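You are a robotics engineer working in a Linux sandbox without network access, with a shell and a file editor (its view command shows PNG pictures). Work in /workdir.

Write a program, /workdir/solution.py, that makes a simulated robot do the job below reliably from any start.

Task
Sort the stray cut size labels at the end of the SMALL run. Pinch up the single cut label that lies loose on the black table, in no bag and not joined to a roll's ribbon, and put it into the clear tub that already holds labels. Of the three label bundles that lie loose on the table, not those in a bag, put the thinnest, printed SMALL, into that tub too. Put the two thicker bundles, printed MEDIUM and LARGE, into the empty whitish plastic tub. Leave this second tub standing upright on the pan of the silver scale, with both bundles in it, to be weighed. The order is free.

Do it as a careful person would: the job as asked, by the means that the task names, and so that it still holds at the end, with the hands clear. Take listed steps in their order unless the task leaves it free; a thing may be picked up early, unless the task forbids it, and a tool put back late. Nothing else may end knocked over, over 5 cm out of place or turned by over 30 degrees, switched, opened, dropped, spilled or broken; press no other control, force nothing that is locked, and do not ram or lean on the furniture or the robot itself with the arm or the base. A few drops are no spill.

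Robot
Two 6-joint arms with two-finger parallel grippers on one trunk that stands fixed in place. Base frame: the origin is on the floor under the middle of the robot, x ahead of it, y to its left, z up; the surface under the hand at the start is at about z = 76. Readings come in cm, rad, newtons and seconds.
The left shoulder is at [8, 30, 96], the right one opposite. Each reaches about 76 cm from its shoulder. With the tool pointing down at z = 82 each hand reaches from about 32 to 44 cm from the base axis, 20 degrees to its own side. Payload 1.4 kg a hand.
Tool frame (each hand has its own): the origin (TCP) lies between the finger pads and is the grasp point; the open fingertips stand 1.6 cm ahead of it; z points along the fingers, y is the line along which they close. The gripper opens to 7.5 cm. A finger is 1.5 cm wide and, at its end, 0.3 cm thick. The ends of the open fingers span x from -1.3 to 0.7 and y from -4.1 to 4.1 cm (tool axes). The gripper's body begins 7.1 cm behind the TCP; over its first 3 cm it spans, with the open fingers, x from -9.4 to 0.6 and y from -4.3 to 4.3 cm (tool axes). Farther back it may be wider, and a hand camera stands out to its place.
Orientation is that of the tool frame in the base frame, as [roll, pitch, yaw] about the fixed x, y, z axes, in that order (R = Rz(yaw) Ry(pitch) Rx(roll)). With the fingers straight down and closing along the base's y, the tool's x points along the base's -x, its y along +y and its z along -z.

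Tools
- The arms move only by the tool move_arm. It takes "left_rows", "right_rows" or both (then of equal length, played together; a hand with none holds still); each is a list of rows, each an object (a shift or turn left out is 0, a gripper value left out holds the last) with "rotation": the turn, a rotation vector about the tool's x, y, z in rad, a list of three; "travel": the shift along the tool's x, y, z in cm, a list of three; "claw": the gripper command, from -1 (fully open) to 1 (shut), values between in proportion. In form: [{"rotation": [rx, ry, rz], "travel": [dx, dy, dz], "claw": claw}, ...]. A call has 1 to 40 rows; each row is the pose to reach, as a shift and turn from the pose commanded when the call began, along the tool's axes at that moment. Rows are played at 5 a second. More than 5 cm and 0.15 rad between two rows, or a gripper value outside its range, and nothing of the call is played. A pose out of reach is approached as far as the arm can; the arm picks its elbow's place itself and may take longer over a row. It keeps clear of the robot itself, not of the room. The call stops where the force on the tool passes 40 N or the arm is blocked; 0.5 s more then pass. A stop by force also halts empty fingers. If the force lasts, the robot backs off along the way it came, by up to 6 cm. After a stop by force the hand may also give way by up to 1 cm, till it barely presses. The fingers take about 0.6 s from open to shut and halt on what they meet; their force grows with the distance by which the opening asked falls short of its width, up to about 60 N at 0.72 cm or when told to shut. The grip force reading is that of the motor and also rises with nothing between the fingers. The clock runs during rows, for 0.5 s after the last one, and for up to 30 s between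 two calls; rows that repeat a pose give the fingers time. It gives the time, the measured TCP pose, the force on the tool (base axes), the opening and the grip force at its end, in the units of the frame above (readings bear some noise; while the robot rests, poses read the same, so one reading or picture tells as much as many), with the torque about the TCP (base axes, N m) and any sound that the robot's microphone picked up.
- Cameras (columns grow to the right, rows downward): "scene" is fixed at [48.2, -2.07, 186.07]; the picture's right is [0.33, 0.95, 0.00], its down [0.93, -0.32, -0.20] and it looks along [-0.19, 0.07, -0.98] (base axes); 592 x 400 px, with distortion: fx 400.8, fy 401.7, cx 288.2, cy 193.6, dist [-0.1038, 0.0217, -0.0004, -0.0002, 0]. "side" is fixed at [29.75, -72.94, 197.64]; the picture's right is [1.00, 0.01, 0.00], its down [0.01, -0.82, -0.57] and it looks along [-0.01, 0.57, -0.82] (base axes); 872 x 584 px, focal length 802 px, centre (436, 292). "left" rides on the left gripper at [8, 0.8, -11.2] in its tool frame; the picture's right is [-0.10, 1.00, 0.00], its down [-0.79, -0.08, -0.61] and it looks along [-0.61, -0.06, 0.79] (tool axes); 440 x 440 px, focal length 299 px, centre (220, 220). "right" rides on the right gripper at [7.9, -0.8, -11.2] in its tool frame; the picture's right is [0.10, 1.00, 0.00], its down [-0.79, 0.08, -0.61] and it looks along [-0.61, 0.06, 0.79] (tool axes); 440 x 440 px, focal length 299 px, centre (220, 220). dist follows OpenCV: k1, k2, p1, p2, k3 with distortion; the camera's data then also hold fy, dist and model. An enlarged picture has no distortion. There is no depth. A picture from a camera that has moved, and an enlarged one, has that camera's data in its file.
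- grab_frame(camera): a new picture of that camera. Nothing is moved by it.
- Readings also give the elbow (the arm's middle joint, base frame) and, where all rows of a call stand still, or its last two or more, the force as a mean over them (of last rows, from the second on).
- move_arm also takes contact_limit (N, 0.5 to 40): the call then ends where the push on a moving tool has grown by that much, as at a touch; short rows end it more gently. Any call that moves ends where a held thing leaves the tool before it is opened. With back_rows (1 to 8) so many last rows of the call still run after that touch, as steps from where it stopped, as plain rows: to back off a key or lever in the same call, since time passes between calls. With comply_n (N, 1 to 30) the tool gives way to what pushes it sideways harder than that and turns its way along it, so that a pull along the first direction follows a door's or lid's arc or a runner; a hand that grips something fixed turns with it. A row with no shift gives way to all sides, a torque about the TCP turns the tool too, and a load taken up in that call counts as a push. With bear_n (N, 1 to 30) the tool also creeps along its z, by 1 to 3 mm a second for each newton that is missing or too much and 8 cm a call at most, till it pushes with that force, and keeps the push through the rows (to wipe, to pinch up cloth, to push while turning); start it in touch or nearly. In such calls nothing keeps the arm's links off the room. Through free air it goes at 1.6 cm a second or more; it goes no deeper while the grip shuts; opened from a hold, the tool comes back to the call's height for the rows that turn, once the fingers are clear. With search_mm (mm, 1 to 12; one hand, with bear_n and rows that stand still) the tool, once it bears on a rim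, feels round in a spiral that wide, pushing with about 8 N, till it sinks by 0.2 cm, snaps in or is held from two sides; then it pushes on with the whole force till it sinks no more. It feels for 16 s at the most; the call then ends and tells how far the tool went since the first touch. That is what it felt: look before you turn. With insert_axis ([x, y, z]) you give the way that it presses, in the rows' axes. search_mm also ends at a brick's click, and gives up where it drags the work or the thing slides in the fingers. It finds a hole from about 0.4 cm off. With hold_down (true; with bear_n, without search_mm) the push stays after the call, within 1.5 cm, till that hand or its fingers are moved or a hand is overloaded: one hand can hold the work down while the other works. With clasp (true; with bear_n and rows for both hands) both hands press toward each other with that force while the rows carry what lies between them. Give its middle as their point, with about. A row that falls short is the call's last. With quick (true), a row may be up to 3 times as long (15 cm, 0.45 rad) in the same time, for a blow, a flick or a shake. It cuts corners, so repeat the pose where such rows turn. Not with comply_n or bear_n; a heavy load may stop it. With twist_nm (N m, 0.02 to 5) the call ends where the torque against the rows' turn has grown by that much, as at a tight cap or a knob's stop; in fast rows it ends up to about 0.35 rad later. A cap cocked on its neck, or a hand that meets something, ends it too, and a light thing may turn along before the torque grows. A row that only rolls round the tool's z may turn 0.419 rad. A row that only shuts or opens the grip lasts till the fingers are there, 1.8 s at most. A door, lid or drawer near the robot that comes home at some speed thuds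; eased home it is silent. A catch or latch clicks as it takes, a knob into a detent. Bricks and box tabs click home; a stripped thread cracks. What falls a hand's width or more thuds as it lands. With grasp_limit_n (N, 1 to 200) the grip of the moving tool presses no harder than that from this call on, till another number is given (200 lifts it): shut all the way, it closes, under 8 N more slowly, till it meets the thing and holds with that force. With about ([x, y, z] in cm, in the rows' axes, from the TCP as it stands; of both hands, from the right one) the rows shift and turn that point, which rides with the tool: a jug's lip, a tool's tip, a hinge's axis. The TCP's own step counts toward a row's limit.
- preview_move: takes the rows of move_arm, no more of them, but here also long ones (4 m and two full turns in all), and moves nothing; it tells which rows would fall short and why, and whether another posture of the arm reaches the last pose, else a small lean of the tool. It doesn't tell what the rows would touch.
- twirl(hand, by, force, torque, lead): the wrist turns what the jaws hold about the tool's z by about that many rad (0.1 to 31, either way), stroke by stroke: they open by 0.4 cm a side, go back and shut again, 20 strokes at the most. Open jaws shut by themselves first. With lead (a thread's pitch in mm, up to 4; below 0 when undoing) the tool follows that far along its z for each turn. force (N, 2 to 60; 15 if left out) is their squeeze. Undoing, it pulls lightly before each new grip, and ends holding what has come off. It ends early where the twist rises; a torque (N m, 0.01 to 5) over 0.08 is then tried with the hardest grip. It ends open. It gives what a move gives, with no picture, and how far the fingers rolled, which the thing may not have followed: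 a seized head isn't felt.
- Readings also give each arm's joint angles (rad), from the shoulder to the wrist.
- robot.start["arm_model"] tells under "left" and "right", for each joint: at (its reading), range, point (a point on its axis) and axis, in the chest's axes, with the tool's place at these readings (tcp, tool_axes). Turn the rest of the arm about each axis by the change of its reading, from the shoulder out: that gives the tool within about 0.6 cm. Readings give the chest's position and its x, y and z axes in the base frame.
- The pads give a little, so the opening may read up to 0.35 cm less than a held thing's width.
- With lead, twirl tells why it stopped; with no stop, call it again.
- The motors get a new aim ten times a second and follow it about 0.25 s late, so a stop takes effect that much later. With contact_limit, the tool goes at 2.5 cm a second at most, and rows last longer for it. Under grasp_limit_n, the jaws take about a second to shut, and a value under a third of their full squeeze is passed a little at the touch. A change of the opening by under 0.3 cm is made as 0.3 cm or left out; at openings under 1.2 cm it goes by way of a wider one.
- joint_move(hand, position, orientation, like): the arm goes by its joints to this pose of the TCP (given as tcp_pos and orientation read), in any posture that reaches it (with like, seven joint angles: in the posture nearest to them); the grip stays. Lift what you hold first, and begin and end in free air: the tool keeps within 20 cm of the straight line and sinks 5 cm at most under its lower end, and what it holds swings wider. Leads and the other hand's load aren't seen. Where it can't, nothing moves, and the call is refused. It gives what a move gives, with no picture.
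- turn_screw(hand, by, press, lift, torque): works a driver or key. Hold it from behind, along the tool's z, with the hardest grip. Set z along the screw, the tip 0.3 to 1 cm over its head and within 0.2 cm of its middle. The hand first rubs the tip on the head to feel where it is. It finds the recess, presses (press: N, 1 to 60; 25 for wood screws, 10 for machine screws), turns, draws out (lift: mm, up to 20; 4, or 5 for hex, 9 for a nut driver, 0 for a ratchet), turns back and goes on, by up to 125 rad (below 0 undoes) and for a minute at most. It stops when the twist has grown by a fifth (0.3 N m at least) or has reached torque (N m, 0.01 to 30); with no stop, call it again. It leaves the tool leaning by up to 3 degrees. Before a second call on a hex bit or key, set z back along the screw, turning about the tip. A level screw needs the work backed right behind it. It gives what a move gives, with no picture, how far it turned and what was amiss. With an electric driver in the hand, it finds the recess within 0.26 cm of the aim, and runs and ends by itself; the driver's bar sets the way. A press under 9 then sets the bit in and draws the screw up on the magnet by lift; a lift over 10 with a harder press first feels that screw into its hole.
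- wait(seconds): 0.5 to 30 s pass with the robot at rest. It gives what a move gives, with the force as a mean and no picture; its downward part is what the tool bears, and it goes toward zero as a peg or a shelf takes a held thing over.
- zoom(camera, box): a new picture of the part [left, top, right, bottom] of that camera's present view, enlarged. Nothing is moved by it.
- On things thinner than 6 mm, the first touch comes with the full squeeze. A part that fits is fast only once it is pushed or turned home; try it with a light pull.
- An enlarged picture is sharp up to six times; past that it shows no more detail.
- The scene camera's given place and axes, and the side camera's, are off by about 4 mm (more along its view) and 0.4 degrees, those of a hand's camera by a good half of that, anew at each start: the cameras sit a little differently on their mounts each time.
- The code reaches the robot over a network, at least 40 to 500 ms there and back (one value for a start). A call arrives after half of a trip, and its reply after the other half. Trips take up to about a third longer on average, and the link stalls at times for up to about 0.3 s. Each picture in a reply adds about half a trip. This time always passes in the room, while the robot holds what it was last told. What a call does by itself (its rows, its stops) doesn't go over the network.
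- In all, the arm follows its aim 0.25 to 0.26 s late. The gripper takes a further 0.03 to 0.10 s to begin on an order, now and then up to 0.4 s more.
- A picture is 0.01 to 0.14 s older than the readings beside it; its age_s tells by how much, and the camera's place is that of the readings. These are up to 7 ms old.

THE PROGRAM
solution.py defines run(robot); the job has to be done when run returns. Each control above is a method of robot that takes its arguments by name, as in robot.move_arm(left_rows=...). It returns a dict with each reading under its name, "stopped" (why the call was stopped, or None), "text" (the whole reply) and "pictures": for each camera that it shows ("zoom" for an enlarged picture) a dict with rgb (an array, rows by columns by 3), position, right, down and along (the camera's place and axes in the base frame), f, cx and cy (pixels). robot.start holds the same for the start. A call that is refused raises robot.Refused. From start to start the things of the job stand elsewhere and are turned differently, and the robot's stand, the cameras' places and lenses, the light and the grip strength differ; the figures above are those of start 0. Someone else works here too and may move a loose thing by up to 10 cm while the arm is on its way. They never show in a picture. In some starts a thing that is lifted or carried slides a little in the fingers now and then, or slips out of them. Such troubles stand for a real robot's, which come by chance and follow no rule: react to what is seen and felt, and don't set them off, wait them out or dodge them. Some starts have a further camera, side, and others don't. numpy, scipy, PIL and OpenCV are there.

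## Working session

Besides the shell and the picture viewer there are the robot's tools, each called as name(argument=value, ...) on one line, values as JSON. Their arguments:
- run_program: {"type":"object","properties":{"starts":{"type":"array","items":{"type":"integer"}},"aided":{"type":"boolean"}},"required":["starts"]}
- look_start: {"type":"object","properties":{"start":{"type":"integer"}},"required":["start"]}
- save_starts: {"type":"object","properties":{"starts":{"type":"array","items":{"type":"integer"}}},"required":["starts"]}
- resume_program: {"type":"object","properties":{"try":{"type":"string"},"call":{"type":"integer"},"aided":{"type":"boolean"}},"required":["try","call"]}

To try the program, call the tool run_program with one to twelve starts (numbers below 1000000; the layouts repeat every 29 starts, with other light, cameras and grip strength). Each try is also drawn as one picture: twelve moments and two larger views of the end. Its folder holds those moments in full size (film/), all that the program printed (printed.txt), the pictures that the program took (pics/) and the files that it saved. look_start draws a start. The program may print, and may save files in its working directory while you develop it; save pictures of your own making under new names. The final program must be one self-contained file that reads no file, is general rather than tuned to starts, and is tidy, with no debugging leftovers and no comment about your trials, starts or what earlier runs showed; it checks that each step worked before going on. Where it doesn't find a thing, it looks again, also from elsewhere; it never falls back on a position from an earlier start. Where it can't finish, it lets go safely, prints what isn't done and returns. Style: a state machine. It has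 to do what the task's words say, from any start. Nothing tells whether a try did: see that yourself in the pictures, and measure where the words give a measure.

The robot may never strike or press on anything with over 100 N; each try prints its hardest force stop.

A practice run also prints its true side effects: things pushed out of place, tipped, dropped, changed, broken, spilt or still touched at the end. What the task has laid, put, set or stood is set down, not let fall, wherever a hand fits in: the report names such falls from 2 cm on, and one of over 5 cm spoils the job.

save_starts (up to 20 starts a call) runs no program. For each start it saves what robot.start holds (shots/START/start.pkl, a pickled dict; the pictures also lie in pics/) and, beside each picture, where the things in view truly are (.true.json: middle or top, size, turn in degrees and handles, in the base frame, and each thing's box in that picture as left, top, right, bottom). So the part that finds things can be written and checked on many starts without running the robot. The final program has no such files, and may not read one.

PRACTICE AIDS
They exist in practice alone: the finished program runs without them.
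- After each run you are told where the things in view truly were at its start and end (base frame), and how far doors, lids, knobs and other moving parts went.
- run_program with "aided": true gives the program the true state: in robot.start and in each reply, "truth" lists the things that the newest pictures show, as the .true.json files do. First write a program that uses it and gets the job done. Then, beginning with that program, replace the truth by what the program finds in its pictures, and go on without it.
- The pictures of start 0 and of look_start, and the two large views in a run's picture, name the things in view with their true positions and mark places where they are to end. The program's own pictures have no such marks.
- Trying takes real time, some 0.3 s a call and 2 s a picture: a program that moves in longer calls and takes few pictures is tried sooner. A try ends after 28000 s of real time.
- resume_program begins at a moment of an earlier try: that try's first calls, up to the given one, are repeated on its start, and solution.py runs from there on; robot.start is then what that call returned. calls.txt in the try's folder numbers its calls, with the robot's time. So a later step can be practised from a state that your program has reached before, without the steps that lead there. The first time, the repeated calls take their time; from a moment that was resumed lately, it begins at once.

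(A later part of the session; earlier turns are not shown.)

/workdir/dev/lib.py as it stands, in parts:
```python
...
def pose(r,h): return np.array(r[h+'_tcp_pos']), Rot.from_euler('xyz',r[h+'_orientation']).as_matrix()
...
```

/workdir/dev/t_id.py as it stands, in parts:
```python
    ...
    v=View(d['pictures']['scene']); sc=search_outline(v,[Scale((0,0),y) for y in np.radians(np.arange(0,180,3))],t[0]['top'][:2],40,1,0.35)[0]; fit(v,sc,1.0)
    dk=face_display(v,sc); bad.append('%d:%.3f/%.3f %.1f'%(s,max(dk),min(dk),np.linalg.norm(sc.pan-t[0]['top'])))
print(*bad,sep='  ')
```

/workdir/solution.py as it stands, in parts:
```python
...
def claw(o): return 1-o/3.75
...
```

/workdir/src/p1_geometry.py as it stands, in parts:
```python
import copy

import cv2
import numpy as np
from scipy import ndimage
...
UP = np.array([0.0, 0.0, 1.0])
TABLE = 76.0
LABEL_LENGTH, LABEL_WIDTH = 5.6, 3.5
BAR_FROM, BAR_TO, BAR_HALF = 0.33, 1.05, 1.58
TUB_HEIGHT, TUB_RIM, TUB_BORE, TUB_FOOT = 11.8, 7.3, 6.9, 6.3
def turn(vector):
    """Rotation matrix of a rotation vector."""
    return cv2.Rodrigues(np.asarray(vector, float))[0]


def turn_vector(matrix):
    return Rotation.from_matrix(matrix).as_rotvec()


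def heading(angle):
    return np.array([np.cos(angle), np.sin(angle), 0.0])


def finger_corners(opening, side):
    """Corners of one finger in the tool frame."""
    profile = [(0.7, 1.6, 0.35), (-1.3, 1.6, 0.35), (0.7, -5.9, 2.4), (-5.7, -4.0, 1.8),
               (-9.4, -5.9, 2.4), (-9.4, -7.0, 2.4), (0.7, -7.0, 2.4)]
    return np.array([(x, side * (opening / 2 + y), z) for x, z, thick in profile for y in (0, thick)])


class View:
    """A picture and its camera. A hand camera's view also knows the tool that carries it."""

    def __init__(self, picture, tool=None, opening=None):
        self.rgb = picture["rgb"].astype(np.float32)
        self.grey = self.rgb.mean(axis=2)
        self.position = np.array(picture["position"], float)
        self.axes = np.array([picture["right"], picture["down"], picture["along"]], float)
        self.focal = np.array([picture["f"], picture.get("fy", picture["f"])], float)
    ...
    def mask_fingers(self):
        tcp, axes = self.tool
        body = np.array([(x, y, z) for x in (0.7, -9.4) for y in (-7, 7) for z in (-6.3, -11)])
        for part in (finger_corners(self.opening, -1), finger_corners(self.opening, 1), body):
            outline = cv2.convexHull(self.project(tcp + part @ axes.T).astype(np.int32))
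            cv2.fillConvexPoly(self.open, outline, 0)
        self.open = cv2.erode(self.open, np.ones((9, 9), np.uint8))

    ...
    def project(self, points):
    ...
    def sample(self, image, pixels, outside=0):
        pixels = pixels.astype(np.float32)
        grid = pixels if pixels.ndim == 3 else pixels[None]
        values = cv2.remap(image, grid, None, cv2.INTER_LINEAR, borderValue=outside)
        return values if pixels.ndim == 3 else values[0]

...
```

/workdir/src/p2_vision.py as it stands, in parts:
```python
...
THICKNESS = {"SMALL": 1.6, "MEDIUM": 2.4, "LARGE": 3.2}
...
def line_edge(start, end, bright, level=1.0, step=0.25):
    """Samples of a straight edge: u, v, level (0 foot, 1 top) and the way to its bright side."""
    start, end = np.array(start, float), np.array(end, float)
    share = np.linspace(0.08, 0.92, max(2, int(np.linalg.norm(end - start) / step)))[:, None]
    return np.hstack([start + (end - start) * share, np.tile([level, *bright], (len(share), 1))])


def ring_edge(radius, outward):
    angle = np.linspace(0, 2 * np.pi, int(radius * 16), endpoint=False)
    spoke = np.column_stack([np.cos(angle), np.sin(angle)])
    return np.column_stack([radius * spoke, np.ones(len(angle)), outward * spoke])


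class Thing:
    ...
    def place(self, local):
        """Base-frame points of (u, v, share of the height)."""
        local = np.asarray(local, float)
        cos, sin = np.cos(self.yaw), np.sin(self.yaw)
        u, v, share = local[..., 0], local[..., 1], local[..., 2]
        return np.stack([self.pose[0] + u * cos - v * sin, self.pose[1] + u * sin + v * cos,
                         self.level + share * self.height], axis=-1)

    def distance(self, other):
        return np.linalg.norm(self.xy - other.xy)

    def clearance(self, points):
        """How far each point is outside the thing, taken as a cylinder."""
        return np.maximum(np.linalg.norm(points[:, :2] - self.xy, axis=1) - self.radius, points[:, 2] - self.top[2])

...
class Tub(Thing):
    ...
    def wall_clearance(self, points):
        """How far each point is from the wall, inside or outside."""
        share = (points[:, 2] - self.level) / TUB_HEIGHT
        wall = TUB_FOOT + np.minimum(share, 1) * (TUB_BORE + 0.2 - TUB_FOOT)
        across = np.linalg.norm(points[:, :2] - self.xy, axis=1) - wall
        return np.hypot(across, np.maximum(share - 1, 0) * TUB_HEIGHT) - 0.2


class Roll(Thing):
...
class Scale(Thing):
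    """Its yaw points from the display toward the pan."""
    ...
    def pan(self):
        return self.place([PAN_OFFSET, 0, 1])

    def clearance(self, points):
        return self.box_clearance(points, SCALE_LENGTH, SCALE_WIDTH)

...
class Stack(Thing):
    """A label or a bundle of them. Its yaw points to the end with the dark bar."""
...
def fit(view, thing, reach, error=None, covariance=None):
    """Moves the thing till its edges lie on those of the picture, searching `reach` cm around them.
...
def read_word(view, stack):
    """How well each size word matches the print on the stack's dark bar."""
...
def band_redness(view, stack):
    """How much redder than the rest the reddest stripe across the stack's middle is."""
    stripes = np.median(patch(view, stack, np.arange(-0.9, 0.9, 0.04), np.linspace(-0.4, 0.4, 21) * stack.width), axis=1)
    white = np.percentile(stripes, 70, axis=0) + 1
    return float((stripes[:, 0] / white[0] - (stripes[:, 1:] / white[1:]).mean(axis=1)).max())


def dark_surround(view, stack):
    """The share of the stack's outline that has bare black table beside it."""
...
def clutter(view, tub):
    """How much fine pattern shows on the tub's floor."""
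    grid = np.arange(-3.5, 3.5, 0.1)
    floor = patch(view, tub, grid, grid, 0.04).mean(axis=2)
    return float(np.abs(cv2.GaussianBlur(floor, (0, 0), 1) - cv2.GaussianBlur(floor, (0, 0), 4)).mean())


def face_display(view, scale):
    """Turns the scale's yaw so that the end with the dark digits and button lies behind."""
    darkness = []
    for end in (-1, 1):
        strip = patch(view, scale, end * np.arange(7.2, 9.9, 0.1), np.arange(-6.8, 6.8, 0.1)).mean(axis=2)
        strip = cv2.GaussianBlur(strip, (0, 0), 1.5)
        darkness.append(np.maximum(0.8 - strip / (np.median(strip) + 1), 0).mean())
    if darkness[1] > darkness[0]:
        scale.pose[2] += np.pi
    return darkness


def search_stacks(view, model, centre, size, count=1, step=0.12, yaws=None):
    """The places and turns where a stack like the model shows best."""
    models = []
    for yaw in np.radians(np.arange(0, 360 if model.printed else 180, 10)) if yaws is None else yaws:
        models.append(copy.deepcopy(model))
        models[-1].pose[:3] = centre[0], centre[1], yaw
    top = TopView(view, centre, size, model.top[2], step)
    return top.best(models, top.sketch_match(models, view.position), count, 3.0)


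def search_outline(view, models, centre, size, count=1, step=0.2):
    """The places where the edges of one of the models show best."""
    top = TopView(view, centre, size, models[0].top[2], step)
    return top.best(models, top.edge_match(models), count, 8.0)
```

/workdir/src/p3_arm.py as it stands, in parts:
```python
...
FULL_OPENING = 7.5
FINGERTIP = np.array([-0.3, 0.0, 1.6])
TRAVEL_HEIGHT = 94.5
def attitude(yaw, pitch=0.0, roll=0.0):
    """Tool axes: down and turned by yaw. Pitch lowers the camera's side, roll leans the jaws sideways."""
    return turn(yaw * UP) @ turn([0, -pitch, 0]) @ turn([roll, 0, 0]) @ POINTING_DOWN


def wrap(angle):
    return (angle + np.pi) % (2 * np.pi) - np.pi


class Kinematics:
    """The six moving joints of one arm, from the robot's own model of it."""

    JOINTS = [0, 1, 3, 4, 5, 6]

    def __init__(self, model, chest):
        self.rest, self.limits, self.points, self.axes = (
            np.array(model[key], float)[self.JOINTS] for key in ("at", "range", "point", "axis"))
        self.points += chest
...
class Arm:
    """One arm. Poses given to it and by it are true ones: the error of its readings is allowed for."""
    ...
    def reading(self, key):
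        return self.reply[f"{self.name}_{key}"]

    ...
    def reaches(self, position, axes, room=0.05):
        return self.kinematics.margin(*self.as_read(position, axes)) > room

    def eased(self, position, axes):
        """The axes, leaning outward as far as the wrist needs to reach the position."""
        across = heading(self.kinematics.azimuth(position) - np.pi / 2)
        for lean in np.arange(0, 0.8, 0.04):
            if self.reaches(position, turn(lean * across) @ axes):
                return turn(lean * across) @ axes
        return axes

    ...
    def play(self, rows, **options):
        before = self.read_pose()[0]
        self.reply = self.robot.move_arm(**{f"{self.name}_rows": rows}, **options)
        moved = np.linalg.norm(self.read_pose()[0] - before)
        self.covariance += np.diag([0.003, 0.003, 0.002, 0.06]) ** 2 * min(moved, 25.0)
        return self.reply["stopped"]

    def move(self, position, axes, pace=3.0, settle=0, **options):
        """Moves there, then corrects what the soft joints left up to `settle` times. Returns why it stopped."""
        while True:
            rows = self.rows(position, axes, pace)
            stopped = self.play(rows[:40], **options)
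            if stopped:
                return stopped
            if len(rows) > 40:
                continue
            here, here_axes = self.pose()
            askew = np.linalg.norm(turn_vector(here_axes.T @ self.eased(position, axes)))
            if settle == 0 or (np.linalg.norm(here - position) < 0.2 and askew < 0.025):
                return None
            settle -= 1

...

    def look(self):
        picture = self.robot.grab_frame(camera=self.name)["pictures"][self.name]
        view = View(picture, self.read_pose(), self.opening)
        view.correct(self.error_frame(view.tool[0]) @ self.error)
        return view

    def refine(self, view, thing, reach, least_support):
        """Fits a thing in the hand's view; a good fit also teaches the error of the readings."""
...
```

```bash
cd /workdir && python3 - <<'EOF'
p='src/p2_vision.py'; s=open(p).read()
a=s.index('def face_display'); b=s.index('def search_stacks(')
s=s[:a]+'''def face_display(view, scale):
    """Turns the scale's yaw so that the end with the display and the button lies behind."""
    display = np.vstack([line_edge((-8.55 + 1.2 * s, -3), (-8.55 + 1.2 * s, 3), (s, 0)) for s in (-1, 1)]
                        + [line_edge((-9.75, 3 * s), (-7.35, 3 * s), (0, s)) for s in (-1, 1)])
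    button = ring_edge(1.0, 1) + [-8.5, -5.5, 0, 0, 0]
    contrast = []
    for end in (np.array([1, 1, 1]), np.array([-1, -1, 1])):
        contrast.append(0.0)
        for edges in (display, button):
            across = np.column_stack([0.35 * edges[:, 3:], np.zeros(len(edges))])
            inside, outside = (view.sample(view.grey, view.project(scale.place(end * (edges[:, :3] + s * across))))
                               for s in (-1, 1))
            contrast[-1] += abs(np.median(inside - outside))
    if contrast[1] > contrast[0]:
        scale.pose[2] += np.pi
    return contrast


'''+s[b:]
s=s.replace("return float(np.abs(cv2.GaussianBlur(floor, (0, 0), 1) - cv2.GaussianBlur(floor, (0, 0), 4)).mean())","return float(np.median(np.abs(cv2.GaussianBlur(floor, (0, 0), 1) - cv2.GaussianBlur(floor, (0, 0), 4))))")
open(p,'w').write(s)
EOF
sed -i 's/%d:%.3f\/%.3f/%d:%.0f\/%.0f/' dev/t_id.py; python3 dev/t_id.py
```

```text
0 ['label tub 0.96 6.5', 'label tub 0.86 4.3', 'spare 1.00 0.2', 'spare 0.91 0.3'] [106.372   0.153] [-0.2 -0.2 -0. ]
2 ['label tub 0.96 6.2', 'label tub 0.95 4.9', 'spare 0.96 0.7', 'spare 1.00 0.7'] [266.936   2.714] [-0.3  0.4 -0. ]
19 ['label tub 0.98 5.7', 'label tub 1.00 4.4', 'spare 0.82 0.4', 'spare 0.75 0.4'] [266.662   1.026] [ 0.3 -0.1 -0. ]
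23 ['label tub 0.99 6.6', 'label tub 0.94 3.9', 'spare 0.83 0.8', 'spare 0.79 0.7'] [206.595   1.323] [-0.4  1.1  0. ]
0:107/1 0.2  1:174/3 0.7  2:190/2 0.5  3:155/7 1.0  4:81/0 0.4  5:68/1 0.7  6:86/1 0.5  7:192/4 1.1  8:173/3 0.9  9:140/3 0.5  10:98/1 0.7  11:123/1 0.9  12:145/3 1.2  13:166/9 1.0  14:131/2 0.3  15:90/0 0.7  16:152/3 0.6  17:70/1 0.5  18:96/4 1.3  19:161/1 0.4  20:142/5 0.6  21:111/1 0.6  22:218/1 1.1  23:104/1 1.1  24:72/1 0.9  25:67/1 1.1  26:81/1 1.2  27:82/1 0.3  28:168/2 0.3  29:114/2 0.5  30:188/3 0.8  31:186/1 0.7  32:122/3 0.9  33:72/2 1.2  34:88/1 0.4  35:71/0 0.7  36:159/9 0.3  37:128/2 0.6  38:149/4 0.9  39:90/2 0.5
```

```bash
cd /workdir && python3 - <<'EOF'
p='src/p1_geometry.py'; s=open(p).read()
a=s.index('def finger_corners'); b=s.index('class View')
s=s[:a]+'''def wrap(angle):
    return (angle + np.pi) % (2 * np.pi) - np.pi


def finger_corners(opening, side):
    """The outlines of a finger's inner and outer face in the tool frame."""
    profile = [(0.7, 1.6, 0.35), (-1.3, 1.6, 0.35), (-5.7, -4.0, 1.8), (-9.4, -5.9, 2.4),
               (-9.4, -7.0, 2.4), (0.7, -7.0, 2.4), (0.7, -5.9, 2.4)]
    return np.array([[(x, side * (opening / 2 + outer * thick), z) for x, z, thick in profile] for outer in (0, 1)])


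'''+s[b:]
s=s.replace("outline = cv2.convexHull(self.project(tcp + part @ axes.T).astype(np.int32))","outline = cv2.convexHull(self.project(tcp + part.reshape(-1, 3) @ axes.T).astype(np.int32))")
s=s.replace("import copy\n","import copy\nimport itertools\nfrom collections import Counter, namedtuple\n")
open(p,'w').write(s)
p='src/p3_arm.py'; s=open(p).read()
s=s.replace('''def wrap(angle):
    return (angle + np.pi) % (2 * np.pi) - np.pi


''','')
a=s.index('    def move(self'); b=s.index('    def look(self')
s=s[:a]+'''    def move(self, position, axes, pace=3.0, within=np.inf, **options):
        """Moves there, then corrects what the soft joints left till it is `within` cm. Returns why it stopped."""
        for _ in range(5):
            rows = self.rows(position, axes, pace)
            stopped = self.play(rows[:40], **options)
            if stopped:
                return stopped
            here, here_axes = self.pose()
            askew = np.linalg.norm(turn_vector(here_axes.T @ self.eased(position, axes)))
            if len(rows) <= 40 and max(np.linalg.norm(here - position), 7 * askew) < within:
                break
        return None

    def go(self, position, axes, **options):
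        """A move through free air."""
        stopped = self.move(position, axes, **options)
        if stopped:
            raise Setback(f"the {self.name} arm {stopped}")

    def feel(self, position, axes, limit=8):
        """Moves there slowly, ending at a touch. Returns how far short it is."""
        for _ in range(3):
            before = self.pose()[0]
            stopped = self.move(position, axes, pace=1.5, contact_limit=limit)
            short = np.linalg.norm(self.pose()[0] - position)
            if short < 0.4 or not stopped or np.linalg.norm(self.pose()[0] - before) < 0.4:
                break
        return short

    def rise(self):
        """Draws the hand straight up, above everything on the table."""
        position, axes = self.pose()
        if position[2] < TRAVEL_HEIGHT - 1.2:
            self.go(np.append(position[:2], TRAVEL_HEIGHT), axes, within=1.2)

    def travel(self, position, axes):
        self.rise()
        self.go(position, axes, within=1.5)

    def park(self):
        """Swings the arm out of the scene camera's way."""
        side = 1 if self.name == "left" else -1
        position = np.array([20.0, 54.0 * side, 99.0])
        if np.linalg.norm(self.pose()[0] - position) > 3:
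            self.travel(position, attitude(1.05 * side, 0.17))

    def grip(self, opening, **options):
        return self.play([{"claw": claw(opening)}] * 3, **options)

'''+s[b:]
s=s.replace('''class Kinematics:''','''def claw(opening):
    return float(np.clip(1 - 2 * opening / FULL_OPENING, -1, 1))


class Setback(Exception):
    """A step did not work out as it should."""


class Kinematics:''')
s=s.replace('''        return self.reply["stopped"]
''','''        if self.reply["stopped"]: print("   stop", self.name, self.tip().round(1), self.reading("ft_force"), self.opening, self.reply["stopped"][:110])  # BUILD: drop
        return self.reply["stopped"]
''')
open(p,'w').write(s)
EOF
cat > src/p4_plan.py <<'EOF'
from p3_arm import *  # BUILD: drop

Grasp = namedtuple("Grasp", "spin pitch roll opening")
Entry = namedtuple("Entry", "offset axes")


def along_outline(corners):
    """Closely spaced points on the closed line through the corners."""
    corners = np.asarray(corners, float)
    return np.vstack([np.linspace(a, b, 2 + int(np.linalg.norm(b - a) / 0.35))
                      for a, b in zip(corners, np.roll(corners, -1, axis=0))])


def box_outline(xs, ys, zs):
    loop = ((0, 0), (0, 1), (1, 1), (1, 0))
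    faces = [[(x, ys[i], zs[k]) for i, k in loop] for x in xs] + [[(xs[i], y, zs[k]) for i, k in loop] for y in ys]
    return np.vstack([along_outline(face) for face in faces])


def hand_outline(opening):
    """Points on the fingers, body, camera and wrist, in the tool frame."""
    fingers = [along_outline(face) for side in (-1, 1) for face in finger_corners(opening, side)]
    boxes = [box_outline((-9.4, 0.6), (-4.3, 4.3), (-7.1, -9)), box_outline((-9.4, -7.4), (-1.4, 1.4), (-9, -11)),
             box_outline((-1.5, 8), (-1.6, 1.6), (-11.5, -12.5)), box_outline((7.1, 10.3), (-2.4, 2.4), (-10.4, -13.6))]
    wrist = [2.9 * heading(angle) + [-4.4, 0, z] for angle in np.arange(0, 6.2, 0.3) for z in np.arange(-20, -9, 1.0)]
    return np.vstack(fingers + boxes + [wrist])


def room(points, obstacles):
    """The least clearance of the points from the obstacles and from the robot's own stand."""
    stand = np.maximum(points[:, 0] - 16, points[:, 2] - 90)
    return min(gaps.min() for gaps in [stand] + [thing.clearance(points) for thing in obstacles])


def grasp_pose(stack, grasp):
    """The pose in which the pads close on the stack's long sides, and how much of its height they cover."""
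    axes = attitude(stack.yaw + grasp.spin, grasp.pitch, grasp.roll)
    lowest_corner = abs(axes[2, 0]) + abs(axes[2, 1]) * grasp.opening / 2
    tip = max(stack.height - 2.0, lowest_corner - 0.1)
    cover = stack.height - tip - abs(axes[2, 1]) * stack.width / 2
    depth = max(stack.height - tip, 0) / 2
    position = np.append(stack.xy, stack.level + tip + depth) - axes @ (FINGERTIP + depth / axes[2, 2] * UP)
    return position, axes, cover


def backed_off(position, axes, height):
    """The point behind the position, along the fingers, that lies higher by so much."""
    return position + axes[:, 2] * height / axes[2, 2]


def plan_grasp(arm, stack, obstacles):
    """The reachable grasp with the most room around the hand on its way in, or None."""
    if stack.height > 0.5:
        choices = (0, np.pi), np.radians([-10, 0, 10, 20, 30]), np.radians([-21, -14, -7, 0, 7, 14, 21]), (6.4, 5.3)
    else:
        choices = (0, np.pi), np.radians([0, 8]), (0,), (5.6,)
    outlines = {opening: hand_outline(opening) for opening in choices[3]}
    rated = []
    for grasp in itertools.starmap(Grasp, itertools.product(*choices)):
        position, axes, cover = grasp_pose(stack, grasp)
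        points = position + outlines[grasp.opening] @ axes.T
        gap = min(room(backed_off(points, axes, height), obstacles) for height in (0, 1.5, 3, 6, 9))
        if gap > -0.2 and (cover > 0.6 or stack.height < 0.5):
            twist = abs(wrap(stack.yaw + grasp.spin - arm.kinematics.azimuth(position)))
            cost = 1.5 * abs(grasp.pitch - 0.05 * stack.height) + 2 * abs(grasp.roll) + 0.1 * twist
            rated.append((min(gap, 1.4) + 0.15 * grasp.opening + 0.5 * min(cover, 1.3) - cost, grasp))
    for _, grasp in sorted(rated, reverse=True):
        position, axes, _ = grasp_pose(stack, grasp)
        if all(arm.reaches(backed_off(position, axes, height), axes, 0.1) for height in (0, 7)):
            return grasp
    return None


def plan_entry(arm, tub, floor, load, opening, obstacles):
    """The pose, relative to the tub, that brings the load (points in the tool frame) nearest to rest on the floor."""
    hand = np.vstack([hand_outline(opening), load])
    azimuth, rated = arm.kinematics.azimuth(tub.top), []
    for swing, pitch, ahead in itertools.product((0, -0.4, 0.4), np.radians(np.arange(14, 39, 3)), np.arange(-0.5, 2.1, 0.5)):
        axes = attitude(azimuth + swing, pitch)
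        position = tub.top + ahead * heading(azimuth + swing) - axes @ FINGERTIP
        points, load_heights = position + hand @ axes.T, (position + load @ axes.T)[:, 2]
        sink, deepest = 4.0, load_heights.min() - floor
        while sink < deepest and tub.wall_clearance(points - (sink + 0.2) * UP).min() > 0.5:
            sink = min(sink + 0.2, deepest)
        if room(points - sink * UP, obstacles) > 0.7:
            cost = load_heights.mean() - sink + 0.25 * abs(ahead) + abs(swing) + abs(pitch - 0.42)
            rated.append((cost, Entry(position - sink * UP - tub.top, axes)))
    for _, entry in sorted(rated, key=lambda pair: pair[0]):
        position = tub.top + entry.offset
        if all(arm.reaches(np.append(position[:2], z), entry.axes) for z in (position[2], tub.top[2] + 1)):
            return entry
    return None


def rim_pose(tub, bearing, side, pitch):
    """The pose that pinches the tub's wall at that bearing from its middle."""
    taper = np.arctan((TUB_BORE + 0.2 - TUB_FOOT) / TUB_HEIGHT)
    axes = turn(taper * heading(bearing + np.pi / 2)) @ attitude(bearing + side * np.pi / 2, pitch)
    return tub.top + TUB_BORE * heading(bearing) - 1.3 * UP, axes


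def plan_carry(arm, tub, goal, obstacles):
    """Bearing, side and pitch of a rim pinch, and the tub's turn on its way, that the arm reaches at both ends."""
    hand, rated = hand_outline(3.6), []
    for bearing, side, pitch in itertools.product(np.radians(np.arange(0, 360, 15)), (-1, 1), np.radians([10, 18, 26, 34])):
        position, axes = rim_pose(tub, bearing, side, pitch)
        if abs(wrap(bearing + side * np.pi / 2 - arm.kinematics.azimuth(position))) > 1.7:
            continue
        if room(position + hand @ axes.T, obstacles) < 1.0 or not arm.reaches(position + 4.5 * UP, axes, 0.15):
            continue
        for spin in (0, -0.35, 0.35):
            position, axes = rim_pose(goal, bearing + spin, side, pitch)
            margin = arm.kinematics.margin(position + 2.5 * UP, axes)
            if margin > 0.03:
                rated.append((min(margin, 0.35) - 0.5 * abs(pitch - 0.32) - 0.2 * abs(spin), (bearing, side, pitch, spin)))
    return max(rated)[1] if rated else None
EOF
cat > src/p5_scene.py <<'EOF'
from p4_plan import *  # BUILD: drop


class Scene:
    """Where the things stand, as the fixed scene camera sees them."""

    CENTRE, SIZE = (47.0, 0.0), (70.0, 110.0)

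    def __init__(self, robot):
        self.robot = robot
        self.view = None
        self.label_tub = self.spare_tub = self.scale = self.roll = None
        self.stacks = {}

    def look(self):
        self.view = View(self.robot.grab_frame(camera="scene")["pictures"]["scene"])

    def zoom(self, point, times):
        size = np.array(self.view.grey.shape[::-1])
        corner = np.clip(self.view.project(point) - size / times / 2, 0, size - size / times)
        box = [int(value) for value in (*corner, *(corner + size / times))]
        return View(self.robot.zoom(camera="scene", box=box)["pictures"]["zoom"])

    def survey(self):
        self.look()
        self.find_scale()
        self.find_tubs()
        roll = search_outline(self.view, [Roll(self.CENTRE)], self.CENTRE, self.SIZE)[0]
        self.roll = roll if roll.match > 0.6 else self.roll
        self.find_stacks()

    def find_scale(self):
        if self.scale:
            scale = copy.deepcopy(self.scale)
            fit(self.view, scale, 0.5)
            if scale.support > 0.5 and scale.distance(self.scale) < 0.4:
                return
        models = [Scale(self.CENTRE, yaw) for yaw in np.radians(np.arange(0, 180, 3))]
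        for scale in search_outline(self.view, models, self.CENTRE, self.SIZE, 3, 0.35):
            view = self.zoom(scale.top, 2.5)
            fit(view, scale, 1.0)
            contrast = face_display(view, scale)
            print("  scale", scale.pan.round(1), round(scale.match, 2), round(scale.support, 2), np.round(contrast))  # BUILD: drop
            if scale.support > 0.45 and max(contrast) > 25:
                self.scale = scale
                return

    def on_scale(self, tub):
        return self.scale is not None and np.linalg.norm(tub.xy - self.scale.pan[:2]) < 6

    def find_tubs(self):
        tubs = []
        for tub in search_outline(self.view, [Tub(self.CENTRE)], self.CENTRE, self.SIZE, 4):
            if self.on_scale(tub):
                tub.pose[4] = self.scale.top[2]
            view = self.zoom(tub.top, 3.5)
            fit(view, tub, 1.0)
            print("  tub", tub.top.round(1), round(tub.match, 2), round(tub.support, 2), round(clutter(view, tub), 1))  # BUILD: drop
            if tub.support > 0.6:
                tubs.append((clutter(view, tub), tub))
            if len(tubs) == 2:
                break
        if self.label_tub:
            for _, tub in tubs:
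                if tub.distance(self.label_tub) < tub.distance(self.spare_tub):
                    self.label_tub = tub
                else:
                    self.spare_tub = tub
        elif len(tubs) == 2:
            self.spare_tub, self.label_tub = (tub for _, tub in sorted(tubs, key=lambda pair: pair[0]))

    def find_stacks(self):
        found = []
        for guess in search_stacks(self.view, Stack(self.CENTRE, 0, 1.5), (40, 0), (50, 104), 10, 0.25):
            if guess.match < 0.5 or dark_surround(self.view, guess) < 0.3:
                continue
            view = self.zoom(guess.top, 5)
            stack = search_stacks(view, guess, guess.xy, 11)[0]
            fit(view, stack, 0.6)
            words = read_word(view, stack)
            word = max(words, key=words.get)
            name = word if band_redness(view, stack) > 0.08 else "label"
            stack.pose[3] = THICKNESS.get(name, LABEL_THICKNESS)
            fit(view, stack, 0.8)
            dark = dark_surround(view, stack)
            print("  stack", name, stack.xy.round(1), "m %.2f %.2f s %.2f" % (guess.match, stack.match, stack.support), word, np.round(list(words.values()), 2), "red %.2f dark %.2f" % (band_redness(view, stack), dark))  # BUILD: drop
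            if words[word] > 0.55 and dark > (0.7 if name == "label" else 0.4) and stack.support > 0.6:
                found.append((words[word] + dark + stack.support, name, stack))
        self.stacks = {name: stack for _, name, stack in sorted(found, key=lambda entry: entry[0])}

    def obstacles(self, besides):
        things = [self.label_tub, self.spare_tub, self.scale, self.roll, *self.stacks.values()]
        return [thing for thing in things if thing is not None and thing is not besides and thing.height > 0.5]
EOF
cat > src/p6_job.py <<'EOF'
from p5_scene import *  # BUILD: drop
import time  # BUILD: drop


class Job:
    """The state machine. Each state is a method that returns the next state."""

    def __init__(self, robot):
        self.robot = robot
        self.scene = Scene(robot)
        self.arms = [Arm(robot, "left"), Arm(robot, "right")]
        self.todo = ["label", "SMALL", "LARGE", "MEDIUM", "tub"]
        self.failed = []
        self.tries = Counter()
        self.arm = None
        self.calibrated = set()
        self.load = None
        self.held_width = None
        self.fill = 0.0

    item = property(lambda self: self.todo[0])

    @property
    def tub(self):
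        return self.scene.label_tub if self.item in ("label", "SMALL") else self.scene.spare_tub

    def run(self):
        state = self.survey
        while state:
            print(state.__name__, self.todo[:1], self.arm and self.arm.reply["clock"], round(time.process_time()))  # BUILD: drop
            try:
                state = state()
            except Setback as setback:
                print(f"{self.item}: {setback}")
                state = self.recover

    def holding(self):
        return self.held_width is not None and self.arm.opening > 0.4 * self.held_width

    def survey(self):
        for arm in self.arms:
            arm.park()
        self.scene.survey()
        if not self.todo:
            return None
        self.tries[self.item] += 1
        if self.tries[self.item] > 3:
            self.failed.append(self.todo.pop(0))
            return self.survey
        self.arm = min(self.arms, key=lambda arm: np.linalg.norm(arm.kinematics.points[0] - self.tub.top))
        if self.arm.name not in self.calibrated:
            self.sight_tub(attitude(self.arm.kinematics.azimuth(self.tub.top), 0.45))
            self.calibrated.add(self.arm.name)
        if self.item == "tub":
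            return self.lift_tub
        if self.item not in self.scene.stacks:
            raise Setback("not found")
        return self.pinch_label if self.item == "label" else self.grasp_bundle

    def recover(self):
        if self.held_width is not None and self.holding():
            self.tries[self.item] += 1
            if self.tries[self.item] > 4:
                return None
            self.arm.park()
            self.scene.survey()
            return self.deposit
        self.held_width = None
        self.arm.rise()
        self.arm.grip(FULL_OPENING)
        return self.survey

    def sight_tub(self, axes):
        """Looks at the tub's rim from before and above it. Returns the tub as this arm sees it."""
        arm, tub = self.arm, self.tub
        behind = np.append(axes[:2, 0] / np.linalg.norm(axes[:2, 0]), 0)
        arm.travel(tub.top + 5 * behind + 8 * UP, axes)
        return self.track_tub(tub, 2.5)

    def track_tub(self, tub, tolerance):
        view = self.arm.look()
        seen = search_outline(view, [tub], tub.xy, 22)[0] if tolerance > 1.5 else copy.deepcopy(tub)
        good = self.arm.refine(view, seen, 0.8, 0.45)
        print("  rim", seen.xy.round(2), round(seen.match, 2), round(seen.support, 2), np.degrees(self.arm.error[:3]).round(1), self.arm.error[3].round(2), self.arm.tip().round(1))  # BUILD: drop
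        if not good or seen.distance(tub) > tolerance:
            raise Setback("the tub is not where it was")
        return seen

    def track_stack(self, stack, tolerance):
        view = self.arm.look()
        yaws = stack.yaw + np.radians(np.arange(-12, 13, 4))
        seen = search_stacks(view, stack, stack.xy, 13, yaws=yaws)[0]
        good = seen.match > 0.55 and self.arm.refine(view, seen, 0.5, 0.55)
        print("  see", seen.pose[:3].round(2), round(seen.match, 2), round(seen.support, 2), np.degrees(self.arm.error[:3]).round(1), self.arm.error[3].round(2), self.arm.tip().round(1))  # BUILD: drop
        if not good or seen.distance(stack) > tolerance:
            raise Setback("it is not where it was")
        return seen

    def close_in(self):
        """Brings the open fingers to just over the item, looking at each step. Returns it and the grasp."""
        arm, stack = self.arm, self.scene.stacks[self.item]
        grasp = plan_grasp(arm, stack, self.scene.obstacles(stack))
        print("  grasp", grasp and np.round(grasp, 2))  # BUILD: drop
        if grasp is None:
            raise Setback("the hand cannot get at it")
        position, axes, _ = grasp_pose(stack, grasp)
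        arm.travel(backed_off(position, axes, TRAVEL_HEIGHT - position[2]), axes)
        arm.grip(grasp.opening)
        stack = self.track_stack(stack, 2.8)
        for above, within in ((4.5, 0.6), (1.0, 0.25)):
            position, axes, cover = grasp_pose(stack, grasp)
            arm.go(backed_off(position, axes, max(cover, 0) + above), axes, pace=2.0, within=within)
            stack = self.track_stack(stack, 1.5)
        return stack, grasp

    def pinch_label(self):
        """Sets the fingertips on the table beside the label and closes them till it arches and folds."""
        arm = self.arm
        label, grasp = self.close_in()
        position, axes, _ = grasp_pose(label, grasp)
        arm.go(position + 0.7 * UP - 0.2 * heading(label.yaw), axes, pace=1.5, within=0.2)
        arm.play([{}] * 8, bear_n=8)
        print("  bear", arm.tip().round(2), arm.reading("ft_force"))  # BUILD: drop
        for _ in range(4):
            steps = np.arange(arm.opening - 0.31, 1.2, -0.31)
            if len(steps) == 0 or not arm.play([{"claw": claw(step)} for step in steps], bear_n=8):
                break
        arm.grip(0)
        position, axes = arm.pose()
        arm.move(position + 5 * UP, axes, pace=1.0)
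        print("  pinched", arm.opening); arm.look()  # BUILD: drop
        if arm.opening < 0.06:
            raise Setback("the pinch missed it")
        self.held_width = 0.14
        self.load = box_outline((-3.1, 2.5), (-0.6, 0.6), (-0.3, 1.6))
        return self.deposit

    def grasp_bundle(self):
        arm = self.arm
        stack, grasp = self.close_in()
        position, axes, _ = grasp_pose(stack, grasp)
        if arm.feel(position, axes) > 0.8:
            raise Setback("the fingers met something")
        arm.grip(0)
        print("  gripped", arm.opening, arm.tip().round(2)); arm.look()  # BUILD: drop
        if abs(arm.opening - stack.width) > 0.6:
            arm.grip(grasp.opening)
            raise Setback("the grip missed it")
        position, axes = arm.pose()
        a, b = stack.length / 2, stack.width / 2
        self.held_width = stack.width
        self.load = (stack.place(box_outline((-a, a), (-b, b), (0, 1))) - position) @ axes
        arm.go(backed_off(position, axes, TRAVEL_HEIGHT - position[2]), axes, pace=2.0)
        return self.deposit

    def deposit(self):
        """Lowers the held item to the tub's floor and lets go of it there."""
        arm, opening = self.arm, max(self.held_width + 0.8, 2.8)
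        floor = self.tub.level + 0.3 + (0.4 if self.tub is self.scene.label_tub else self.fill)
        entry = plan_entry(arm, self.tub, floor, self.load, opening, self.scene.obstacles(self.tub))
        if entry is None:
            raise Setback("the hand cannot get into the tub")
        print("  entry", entry.offset.round(1), entry.axes[:, 2].round(2), "low", round((self.tub.top + entry.offset + self.load @ entry.axes.T)[:, 2].min() - floor, 2))  # BUILD: drop
        tub = self.sight_tub(entry.axes)
        hang = -(self.load @ entry.axes.T)[:, 2].min()
        arm.go(tub.top + [*entry.offset[:2], hang + 1.8], entry.axes, within=0.5)
        tub = self.track_tub(tub, 1.5)
        if arm.feel(tub.top + [*entry.offset[:2], -0.5], entry.axes) > 1.2:
            raise Setback("the hand met the rim")
        tub = self.track_tub(tub, 1.0)
        arm.go(tub.top + [*entry.offset[:2], -1.5], entry.axes, within=0.25)
        if not self.holding():
            raise Setback("it slipped from the fingers")
        short = arm.feel(tub.top + entry.offset, entry.axes)
        print("  down", round(short, 2), arm.tip().round(2), arm.reading("ft_force"), arm.opening); arm.look()  # BUILD: drop
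        if short > 2.5:
            raise Setback("the hand was stopped above the tub's floor")
        arm.grip(opening)
        self.held_width = None
        position, axes = arm.pose()
        arm.go(position + 5 * UP, axes, pace=1.0)
        arm.look()  # BUILD: drop
        arm.rise()
        arm.grip(FULL_OPENING)
        if self.tub is self.scene.spare_tub:
            self.fill += THICKNESS[self.item]
        self.todo.pop(0)
        return self.survey

    def lift_tub(self):
        arm, scale = self.arm, self.scene.scale
        goal = Tub(scale.pan, scale.top[2])
        plan = plan_carry(arm, self.tub, goal, self.scene.obstacles(self.tub))
        print("  carry", plan and np.round(plan, 2))  # BUILD: drop
        if plan is None:
            raise Setback("the arm cannot take it to the scale")
        bearing, side, pitch, spin = plan
        position, axes = rim_pose(self.tub, bearing, side, pitch)
        tub = self.sight_tub(attitude(bearing + side * np.pi / 2, 0.45))
        arm.grip(3.6)
        for above, within in ((5.5, 0.6), (3.6, 0.3)):
            arm.go(rim_pose(tub, bearing, side, pitch)[0] + above * UP, axes, within=within)
            tub = self.track_tub(tub, 1.5)
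        if arm.feel(*rim_pose(tub, bearing, side, pitch)) > 0.8:
            raise Setback("the fingers met the rim")
        self.track_tub(tub, 1.0)
        arm.grip(0)
        print("  rim gripped", arm.opening, arm.tip().round(2))  # BUILD: drop
        if not 0.06 < arm.opening < 1.2:
            arm.grip(3.6)
            raise Setback("the grip missed the rim")
        position, axes = arm.pose()
        arm.go(position + 3.8 * UP, axes, pace=1.0, within=0.7)
        arm.look()  # BUILD: drop
        spun = turn(spin * UP)
        position = goal.top + (tub.top - self.tub.top) + spun @ (position - tub.top)
        axes = spun @ axes
        arm.go(position + 2.0 * UP, axes, pace=1.2, within=0.6)
        for _ in range(3):
            arm.go(position + 1.2 * UP, axes, pace=1.0, within=0.3)
            seen = Tub(goal.xy, goal.level + 1.2)
            view = self.scene.zoom(seen.top, 3)
            seen = search_outline(view, [seen], seen.xy, 22)[0]
            fit(view, seen, 0.8)
            miss = goal.xy - seen.xy
            print("  over pan", miss.round(2), round(seen.support, 2), arm.opening)  # BUILD: drop
            if seen.support < 0.35 or np.linalg.norm(miss) > 4:
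                break
            position[:2] += miss
            if np.linalg.norm(miss) < 0.4:
                break
        short = arm.feel(position - 0.7 * UP, axes, 6)
        print("  set", round(short, 2), arm.reading("ft_force"))  # BUILD: drop
        arm.grip(3.0)
        position, axes = arm.pose()
        arm.go(position + 5.5 * UP, axes, pace=1.2, within=1.0)
        self.todo.pop(0)
        return self.survey


def run(robot):
    Job(robot).run()
EOF
sed -i 's/^LABEL_LENGTH, LABEL_WIDTH = 5.6, 3.5/LABEL_LENGTH, LABEL_WIDTH, LABEL_THICKNESS = 5.6, 3.5, 0.03/' src/p1_geometry.py
cat > dev/build.py <<'EOF'
import sys,glob
keep='--dev' in sys.argv
parts=[]
for f in sorted(glob.glob('/workdir/src/p*.py')):
    L=[l for l in open(f).read().split('\n') if not('# BUILD: drop' in l and (not keep or l.startswith('from p')))]
    parts.append('\n'.join(L).strip('\n'))
open('/workdir/solution.py','w').write('\n\n\n'.join(parts)+'\n')
EOF
python3 dev/build.py --dev && python3 - <<'EOF'
import sys,time,json,pickle; sys.path.insert(0,'/workdir')
from solution import *
class R: pass
for s in range(29):
    r=R(); r.start=pickle.load(open(f'shots/{s}/start.pkl','rb'))
    T={}
    for cam in ('scene','side'):
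        try: T.update({t['name']:t for t in json.load(open(f'shots/{s}/pics/000_{cam}.true.json'))['things']})
        except FileNotFoundError: pass
    g=lambda k:[t for n,t in T.items() if k in n][0]
    try:
        lt=Tub(g('label tub')['centre']); sp=Tub(g('spare')['centre']); roll=Roll(lt.xy+[-20.8,18.2]); sc=Scale(np.array(g('scale')['top'][:2])-[0,1.9],np.pi/2)
        B={w:Stack(g(w)['centre'],np.radians(g(w)['yaw']+90),THICKNESS[w]) for w in THICKNESS}
    except IndexError: continue
    A={h:Arm(r,h) for h in('left','right')}; o=[]; t0=time.time()
    for w in('SMALL','LARGE','MEDIUM'):
        b=B.pop(w); a=A['right' if w=='SMALL' else 'left']; ob=[lt,sp,roll,sc,*B.values()]
        gr=plan_grasp(a,b,ob)
        if gr is None: o.append(w+' NONE'); continue
        p,ax,c=grasp_pose(b,gr); gap=room(p+hand_outline(gr.opening)@ax.T,ob)
        o.append('%s p%d r%d o%.1f gap%.1f c%.1f'%(w[0],np.degrees(gr.pitch).round(),np.degrees(gr.roll).round(),gr.opening,gap,c))
        if s<2:
            load=(b.place(box_outline((-2.8,2.8),(-1.75,1.75),(0,1)))-p)@ax; t=lt if w=='SMALL' else sp; fl=76.3+{'SMALL':.4,'LARGE':0,'MEDIUM':3.2}[w]
            e=plan_entry(a,t,fl,load,4.3,[roll]); z=(t.top+e.offset+load@e.axes.T)[:,2]
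            o.append('[entry p%d low %.1f fall %.1f]'%(np.degrees(np.arccos(-e.axes[2,2])).round(),z.min()-fl,z.mean()-fl-b.height/2))
    c=plan_carry(A['left'],sp,Tub(sc.pan,77.8),[roll])
    print(s,*o,'carry',c and np.degrees(c).round()[[0,2,3]],'%.1fs'%(time.time()-t0),sep=' | ')
EOF
```

```text
0 | S p0 r-7 o6.4 gap0.7 c1.1 | [entry p29 low 0.1 fall 1.6] | L p30 r0 o6.4 gap2.5 c2.0 | [entry p29 low 1.1 fall 1.1] | M p10 r-7 o6.4 gap1.1 c1.7 | [entry p17 low 0.0 fall 0.5] | carry | [225.  18.   0.] | 2.1s
1 | S p10 r-7 o6.4 gap1.0 c0.9 | [entry p29 low 0.3 fall 1.4] | L p10 r-14 o5.3 gap1.5 c1.6 | [entry p26 low 0.2 fall 1.3] | M p10 r0 o6.4 gap1.6 c2.0 | [entry p17 low 0.0 fall 0.3] | carry | [210.  26.   0.] | 2.3s
2 | S p10 r0 o5.3 gap0.4 c1.5 | L p10 r0 o6.4 gap6.1 c2.0 | M p0 r14 o5.3 gap1.4 c1.4 | carry | [210.  26.   0.] | 1.6s
3 | S p0 r14 o5.3 gap0.5 c0.6 | L p0 r0 o6.4 gap1.4 c2.0 | M p0 r0 o5.3 gap1.3 c2.0 | carry | [240.  18.   0.] | 1.4s
4 | S p0 r0 o6.4 gap1.5 c1.7 | L p10 r0 o6.4 gap2.3 c2.0 | M p-10 r0 o6.4 gap1.7 c2.0 | carry | [210.  26.   0.] | 1.5s
5 | S p20 r-7 o5.3 gap1.3 c0.9 | L p0 r-14 o5.3 gap1.5 c1.6 | M p10 r14 o5.3 gap1.0 c1.3 | carry | [225.  26.   0.] | 1.5s
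6 | S p0 r0 o6.4 gap1.0 c1.7 | L p30 r-7 o5.3 gap0.9 c1.8 | M p10 r0 o6.4 gap2.3 c2.0 | carry | [240.  34.   0.] | 1.4s
7 | S p10 r0 o6.4 gap0.4 c1.5 | L p10 r0 o6.4 gap4.1 c2.0 | MEDIUM NONE | carry | [225.  18.   0.] | 1.4s
8 | S p20 r0 o6.4 gap0.3 c1.4 | L p10 r0 o6.4 gap5.5 c2.0 | M p10 r-7 o5.3 gap1.5 c1.8 | carry | [210.  26.   0.] | 1.6s
9 | S p0 r-7 o5.3 gap1.2 c1.2 | L p10 r0 o6.4 gap4.3 c2.0 | M p10 r21 o5.3 gap0.9 c0.8 | carry | [225.  18.   0.] | 1.2s
10 | S p-10 r0 o6.4 gap1.5 c1.5 | L p10 r0 o6.4 gap3.7 c2.0 | M p-10 r0 o6.4 gap1.7 c2.0 | carry | [240.  18.   0.] | 1.4s
11 | S p0 r0 o6.4 gap0.4 c1.7 | L p10 r-21 o5.3 gap1.5 c1.4 | M p10 r0 o6.4 gap2.6 c2.0 | carry | [225.  26.   0.] | 1.5s
12 | S p0 r0 o5.3 gap0.4 c1.7 | L p10 r0 o6.4 gap5.0 c2.0 | M p-10 r0 o6.4 gap1.7 c2.0 | carry | [210.  26.   0.] | 1.4s
13 | S p-10 r0 o5.3 gap0.4 c1.5 | L p10 r-21 o6.4 gap1.2 c1.4 | MEDIUM NONE | carry | [240.  18.   0.] | 1.6s
14 | S p10 r0 o6.4 gap0.3 c1.5 | L p10 r0 o6.4 gap2.1 c2.0 | MEDIUM NONE | carry | [240.  18.   0.] | 1.4s
15 | S p10 r-7 o6.4 gap1.4 c0.9 | L p10 r0 o6.4 gap2.9 c2.0 | M p10 r-14 o5.3 gap1.0 c1.3 | carry | [225.  26.   0.] | 1.4s
16 | S p10 r0 o5.3 gap0.4 c1.5 | L p10 r0 o6.4 gap1.9 c2.0 | M p-10 r0 o6.4 gap1.7 c2.0 | carry | [240.  34.   0.] | 1.6s
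17 | S p-10 r0 o6.4 gap0.5 c1.5 | L p10 r0 o6.4 gap1.9 c2.0 | MEDIUM NONE | carry | [225.  18.   0.] | 1.6s
18 | S p10 r0 o5.3 gap0.4 c1.5 | L p30 r-21 o6.4 gap0.1 c1.3 | M p10 r7 o6.4 gap2.2 c1.7 | carry | [225.  26.   0.] | 1.7s
19 | S p10 r-7 o6.4 gap-0.0 c0.9 | L p30 r-21 o6.4 gap0.4 c1.3 | M p20 r0 o6.4 gap-0.2 c2.0 | carry | [210.  26.   0.] | 1.7s
20 | S p0 r0 o6.4 gap0.7 c1.7 | L p0 r0 o6.4 gap2.0 c2.0 | M p10 r0 o6.4 gap2.0 c2.0 | carry | [210.  26.   0.] | 1.5s
21 | S p10 r0 o5.3 gap1.6 c1.5 | L p30 r-14 o6.4 gap1.5 c1.6 | M p10 r0 o6.4 gap2.6 c2.0 | carry | [225.  26.   0.] | 1.7s
22 | S p-10 r-7 o6.4 gap2.0 c0.9 | L p10 r-7 o6.4 gap1.3 c1.8 | M p20 r0 o6.4 gap1.8 c2.0 | carry | [210.  26.   0.] | 1.6s
23 | S p10 r0 o6.4 gap0.5 c1.5 | L p10 r0 o6.4 gap3.3 c2.0 | M p0 r0 o5.3 gap1.5 c2.0 | carry | [225.  26.   0.] | 1.4s
24 | SMALL NONE | L p10 r0 o6.4 gap1.5 c2.0 | M p-10 r0 o6.4 gap1.7 c2.0 | carry | [225.  26.   0.] | 1.6s
25 | S p0 r0 o6.4 gap1.4 c1.7 | L p10 r0 o6.4 gap4.1 c2.0 | MEDIUM NONE | carry | [240.  18.   0.] | 1.4s
26 | S p0 r0 o5.3 gap1.4 c1.7 | L p0 r0 o6.4 gap2.0 c2.0 | MEDIUM NONE | carry | [225.  18.   0.] | 1.3s
27 | S p0 r-7 o5.3 gap0.9 c1.2 | L p-10 r-21 o5.3 gap0.2 c1.4 | MEDIUM NONE | carry | [240.  18.   0.] | 1.4s
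28 | S p10 r0 o6.4 gap1.6 c1.5 | L p10 r0 o6.4 gap1.8 c2.0 | M p30 r-7 o6.4 gap0.2 c1.5 | carry | [210.  26.   0.] | 1.6s
```

```bash
cd /workdir && cat > dev/lay.py <<'EOF'
import sys,time,json,pickle; sys.path.insert(0,'/workdir')
from solution import *
class R: pass
def layout(s):
    r=R(); r.start=pickle.load(open(f'/workdir/shots/{s}/start.pkl','rb'))
    T={}
    for cam in ('scene','side'):
        try: T.update({t['name']:t for t in json.load(open(f'/workdir/shots/{s}/pics/000_{cam}.true.json'))['things']})
        except FileNotFoundError: pass
    g=lambda k:[t for n,t in T.items() if k in n][0]
    lt=Tub(g('label tub')['centre']); sp=Tub(g('spare')['centre']); roll=Roll(lt.xy+[-20.8,18.2]); sc=Scale(np.array(g('scale')['top'][:2])-[0,1.9],np.pi/2)
    B={w:Stack(g(w)['centre'],np.radians(g(w)['yaw']+90),THICKNESS[w]) for w in THICKNESS}
    return {h:Arm(r,h) for h in('left','right')},lt,sp,roll,sc,B
EOF
python3 - <<'EOF'
import sys; sys.path.insert(0,'/workdir/dev')
from lay import *
for s,w in ((7,'MEDIUM'),(13,'MEDIUM'),(14,'MEDIUM'),(17,'MEDIUM'),(19,'MEDIUM'),(24,'SMALL'),(25,'MEDIUM'),(26,'MEDIUM'),(27,'MEDIUM'),(2,'SMALL'),(8,'SMALL'),(19,'SMALL'),(18,'LARGE')):
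    A,lt,sp,roll,sc,B=layout(s); b=B.pop(w); a=A['right' if w=='SMALL' else 'left']
    ob={'tub':sp,'roll':roll}; 
    if w=='SMALL': ob.update(B)
    res=[]
    for g in itertools.starmap(Grasp,itertools.product((0,np.pi),np.radians([-10,0,10,20,30]),np.radians([-21,-14,-7,0,7,14,21]),(5.3,))):
        p,ax,c=grasp_pose(b,g)
        if c<0.6: continue
        pts=np.vstack([backed_off(p+hand_outline(5.3)@ax.T,ax,h) for h in (0,3,6)])
        gaps={k:t.clearance(pts).min() for k,t in ob.items()}; gaps['stand']=room(pts,[])
        k=min(gaps,key=gaps.get); res.append((gaps[k],k,np.degrees(g[:3]).round(),min(a.kinematics.margin(backed_off(p,ax,h),ax) for h in (0,7))))
    res.sort(key=lambda x:-x[0])
    ok=[x for x in res if x[3]>0.1][:2]
    print(s,w,b.xy,round(np.degrees(b.yaw)),'tub',(sp.xy-b.xy).round(1),'roll',(roll.xy-b.xy).round(1),['%.1f %s %s m%.2f'%x for x in [res[0]]+ok])
EOF
```

```text
7 MEDIUM [28.6 16.2] -28 tub [13.4  0.8] roll [ -2.1 -22.2] ['1.5 tub [180.  20. -21.] m-1.35', '-1.5 stand [  0.  30. -21.] m0.38', '-1.5 tub [ 0. 10. 14.] m0.73']
13 MEDIUM [26.2 16.9] -11 tub [15.8  5.1] roll [  0.3 -17.9] ['1.5 roll [180.  30. -21.] m-0.64', '-0.2 tub [  0. -10.  21.] m0.35', '-0.9 stand [0. 0. 7.] m0.69']
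14 MEDIUM [29.8 21.8] 177 tub [12.2  0.2] roll [ -3.3 -22.8] ['1.7 tub [  0. -10.   0.] m-0.70', '-1.3 stand [180.  20. -21.] m0.41', '-1.4 stand [180.  20. -14.] m0.41']
17 MEDIUM [27.  15.5] -21 tub [14.1  0.1] roll [ -0.5 -21.5] ['0.6 tub [180.   0.   0.] m-0.80', '-1.9 stand [  0.  20. -21.] m0.44', '-2.0 tub [ 0. 10.  0.] m0.65']
19 MEDIUM [34.2 17.1] -1 tub [12.8 -0.1] roll [ -2.7 -23.1] ['1.7 tub [180. -10.   0.] m-0.56', '-0.3 tub [  0.  20. -21.] m0.59', '-0.3 tub [ 0. 20. 21.] m0.71']
24 SMALL [33.2 11.7] 71 tub [13.8 10.3] roll [ -1.7 -12.7] ['1.4 MEDIUM [180.  30.   7.] m-1.00', '-0.4 roll [ 0. 10.  0.] m0.48', '-0.5 roll [ 0. 10. -7.] m0.54']
25 MEDIUM [29.2 21.8] -8 tub [12.8  0.2] roll [ -2.7 -22.8] ['1.3 stand [180. -10.   7.] m-0.96', '-1.4 stand [  0.  20. -21.] m0.42', '-1.6 tub [ 0. 10. 21.] m0.71']
26 MEDIUM [28.8 16. ] 155 tub [13.2  1. ] roll [ -2.3 -22. ] ['1.1 tub [  0. -10.  14.] m-1.14', '-1.6 tub [180.  10.  14.] m0.75', '-1.7 stand [180.  10.  21.] m0.74']
27 MEDIUM [29.9 19.1] -4 tub [12.1  2.9] roll [ -3.4 -20.1] ['1.7 tub [180. -10. -14.] m-0.41', '-1.5 stand [ 0. 20.  0.] m0.50', '-1.6 tub [ 0. 10. 21.] m0.63']
2 SMALL [34.  6.] 0 tub [13. 11.] roll [ -2.5 -12. ] ['1.4 roll [180. -10.   7.] m-0.00', '1.1 tub [ 0. 20. -7.] m0.50', '0.4 roll [ 0. 10.  0.] m0.55']
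8 SMALL [34.1  9.6] 19 tub [11.7  8.3] roll [ -2.6 -15.6] ['1.4 tub [180. -10.   0.] m-0.37', '0.5 tub [ 0. 20.  7.] m0.93', '0.3 tub [ 0. 20.  0.] m0.78']
19 SMALL [32.5  9.2] 244 tub [14.5  7.8] roll [ -1.  -15.2] ['1.3 tub [ 0. 20.  7.] m-1.00', '0.4 tub [180.   0. -14.] m0.17', '-0.1 roll [180.  10.  -7.] m0.60']
18 LARGE [34.  31.7] -10 tub [12.1 -0.4] roll [ -2.5 -32.7] ['2.5 tub [180. -10.   0.] m-0.77', '-0.1 tub [  0.  30. -21.] m0.58', '-0.2 stand [  0.  30. -14.] m0.51']
```

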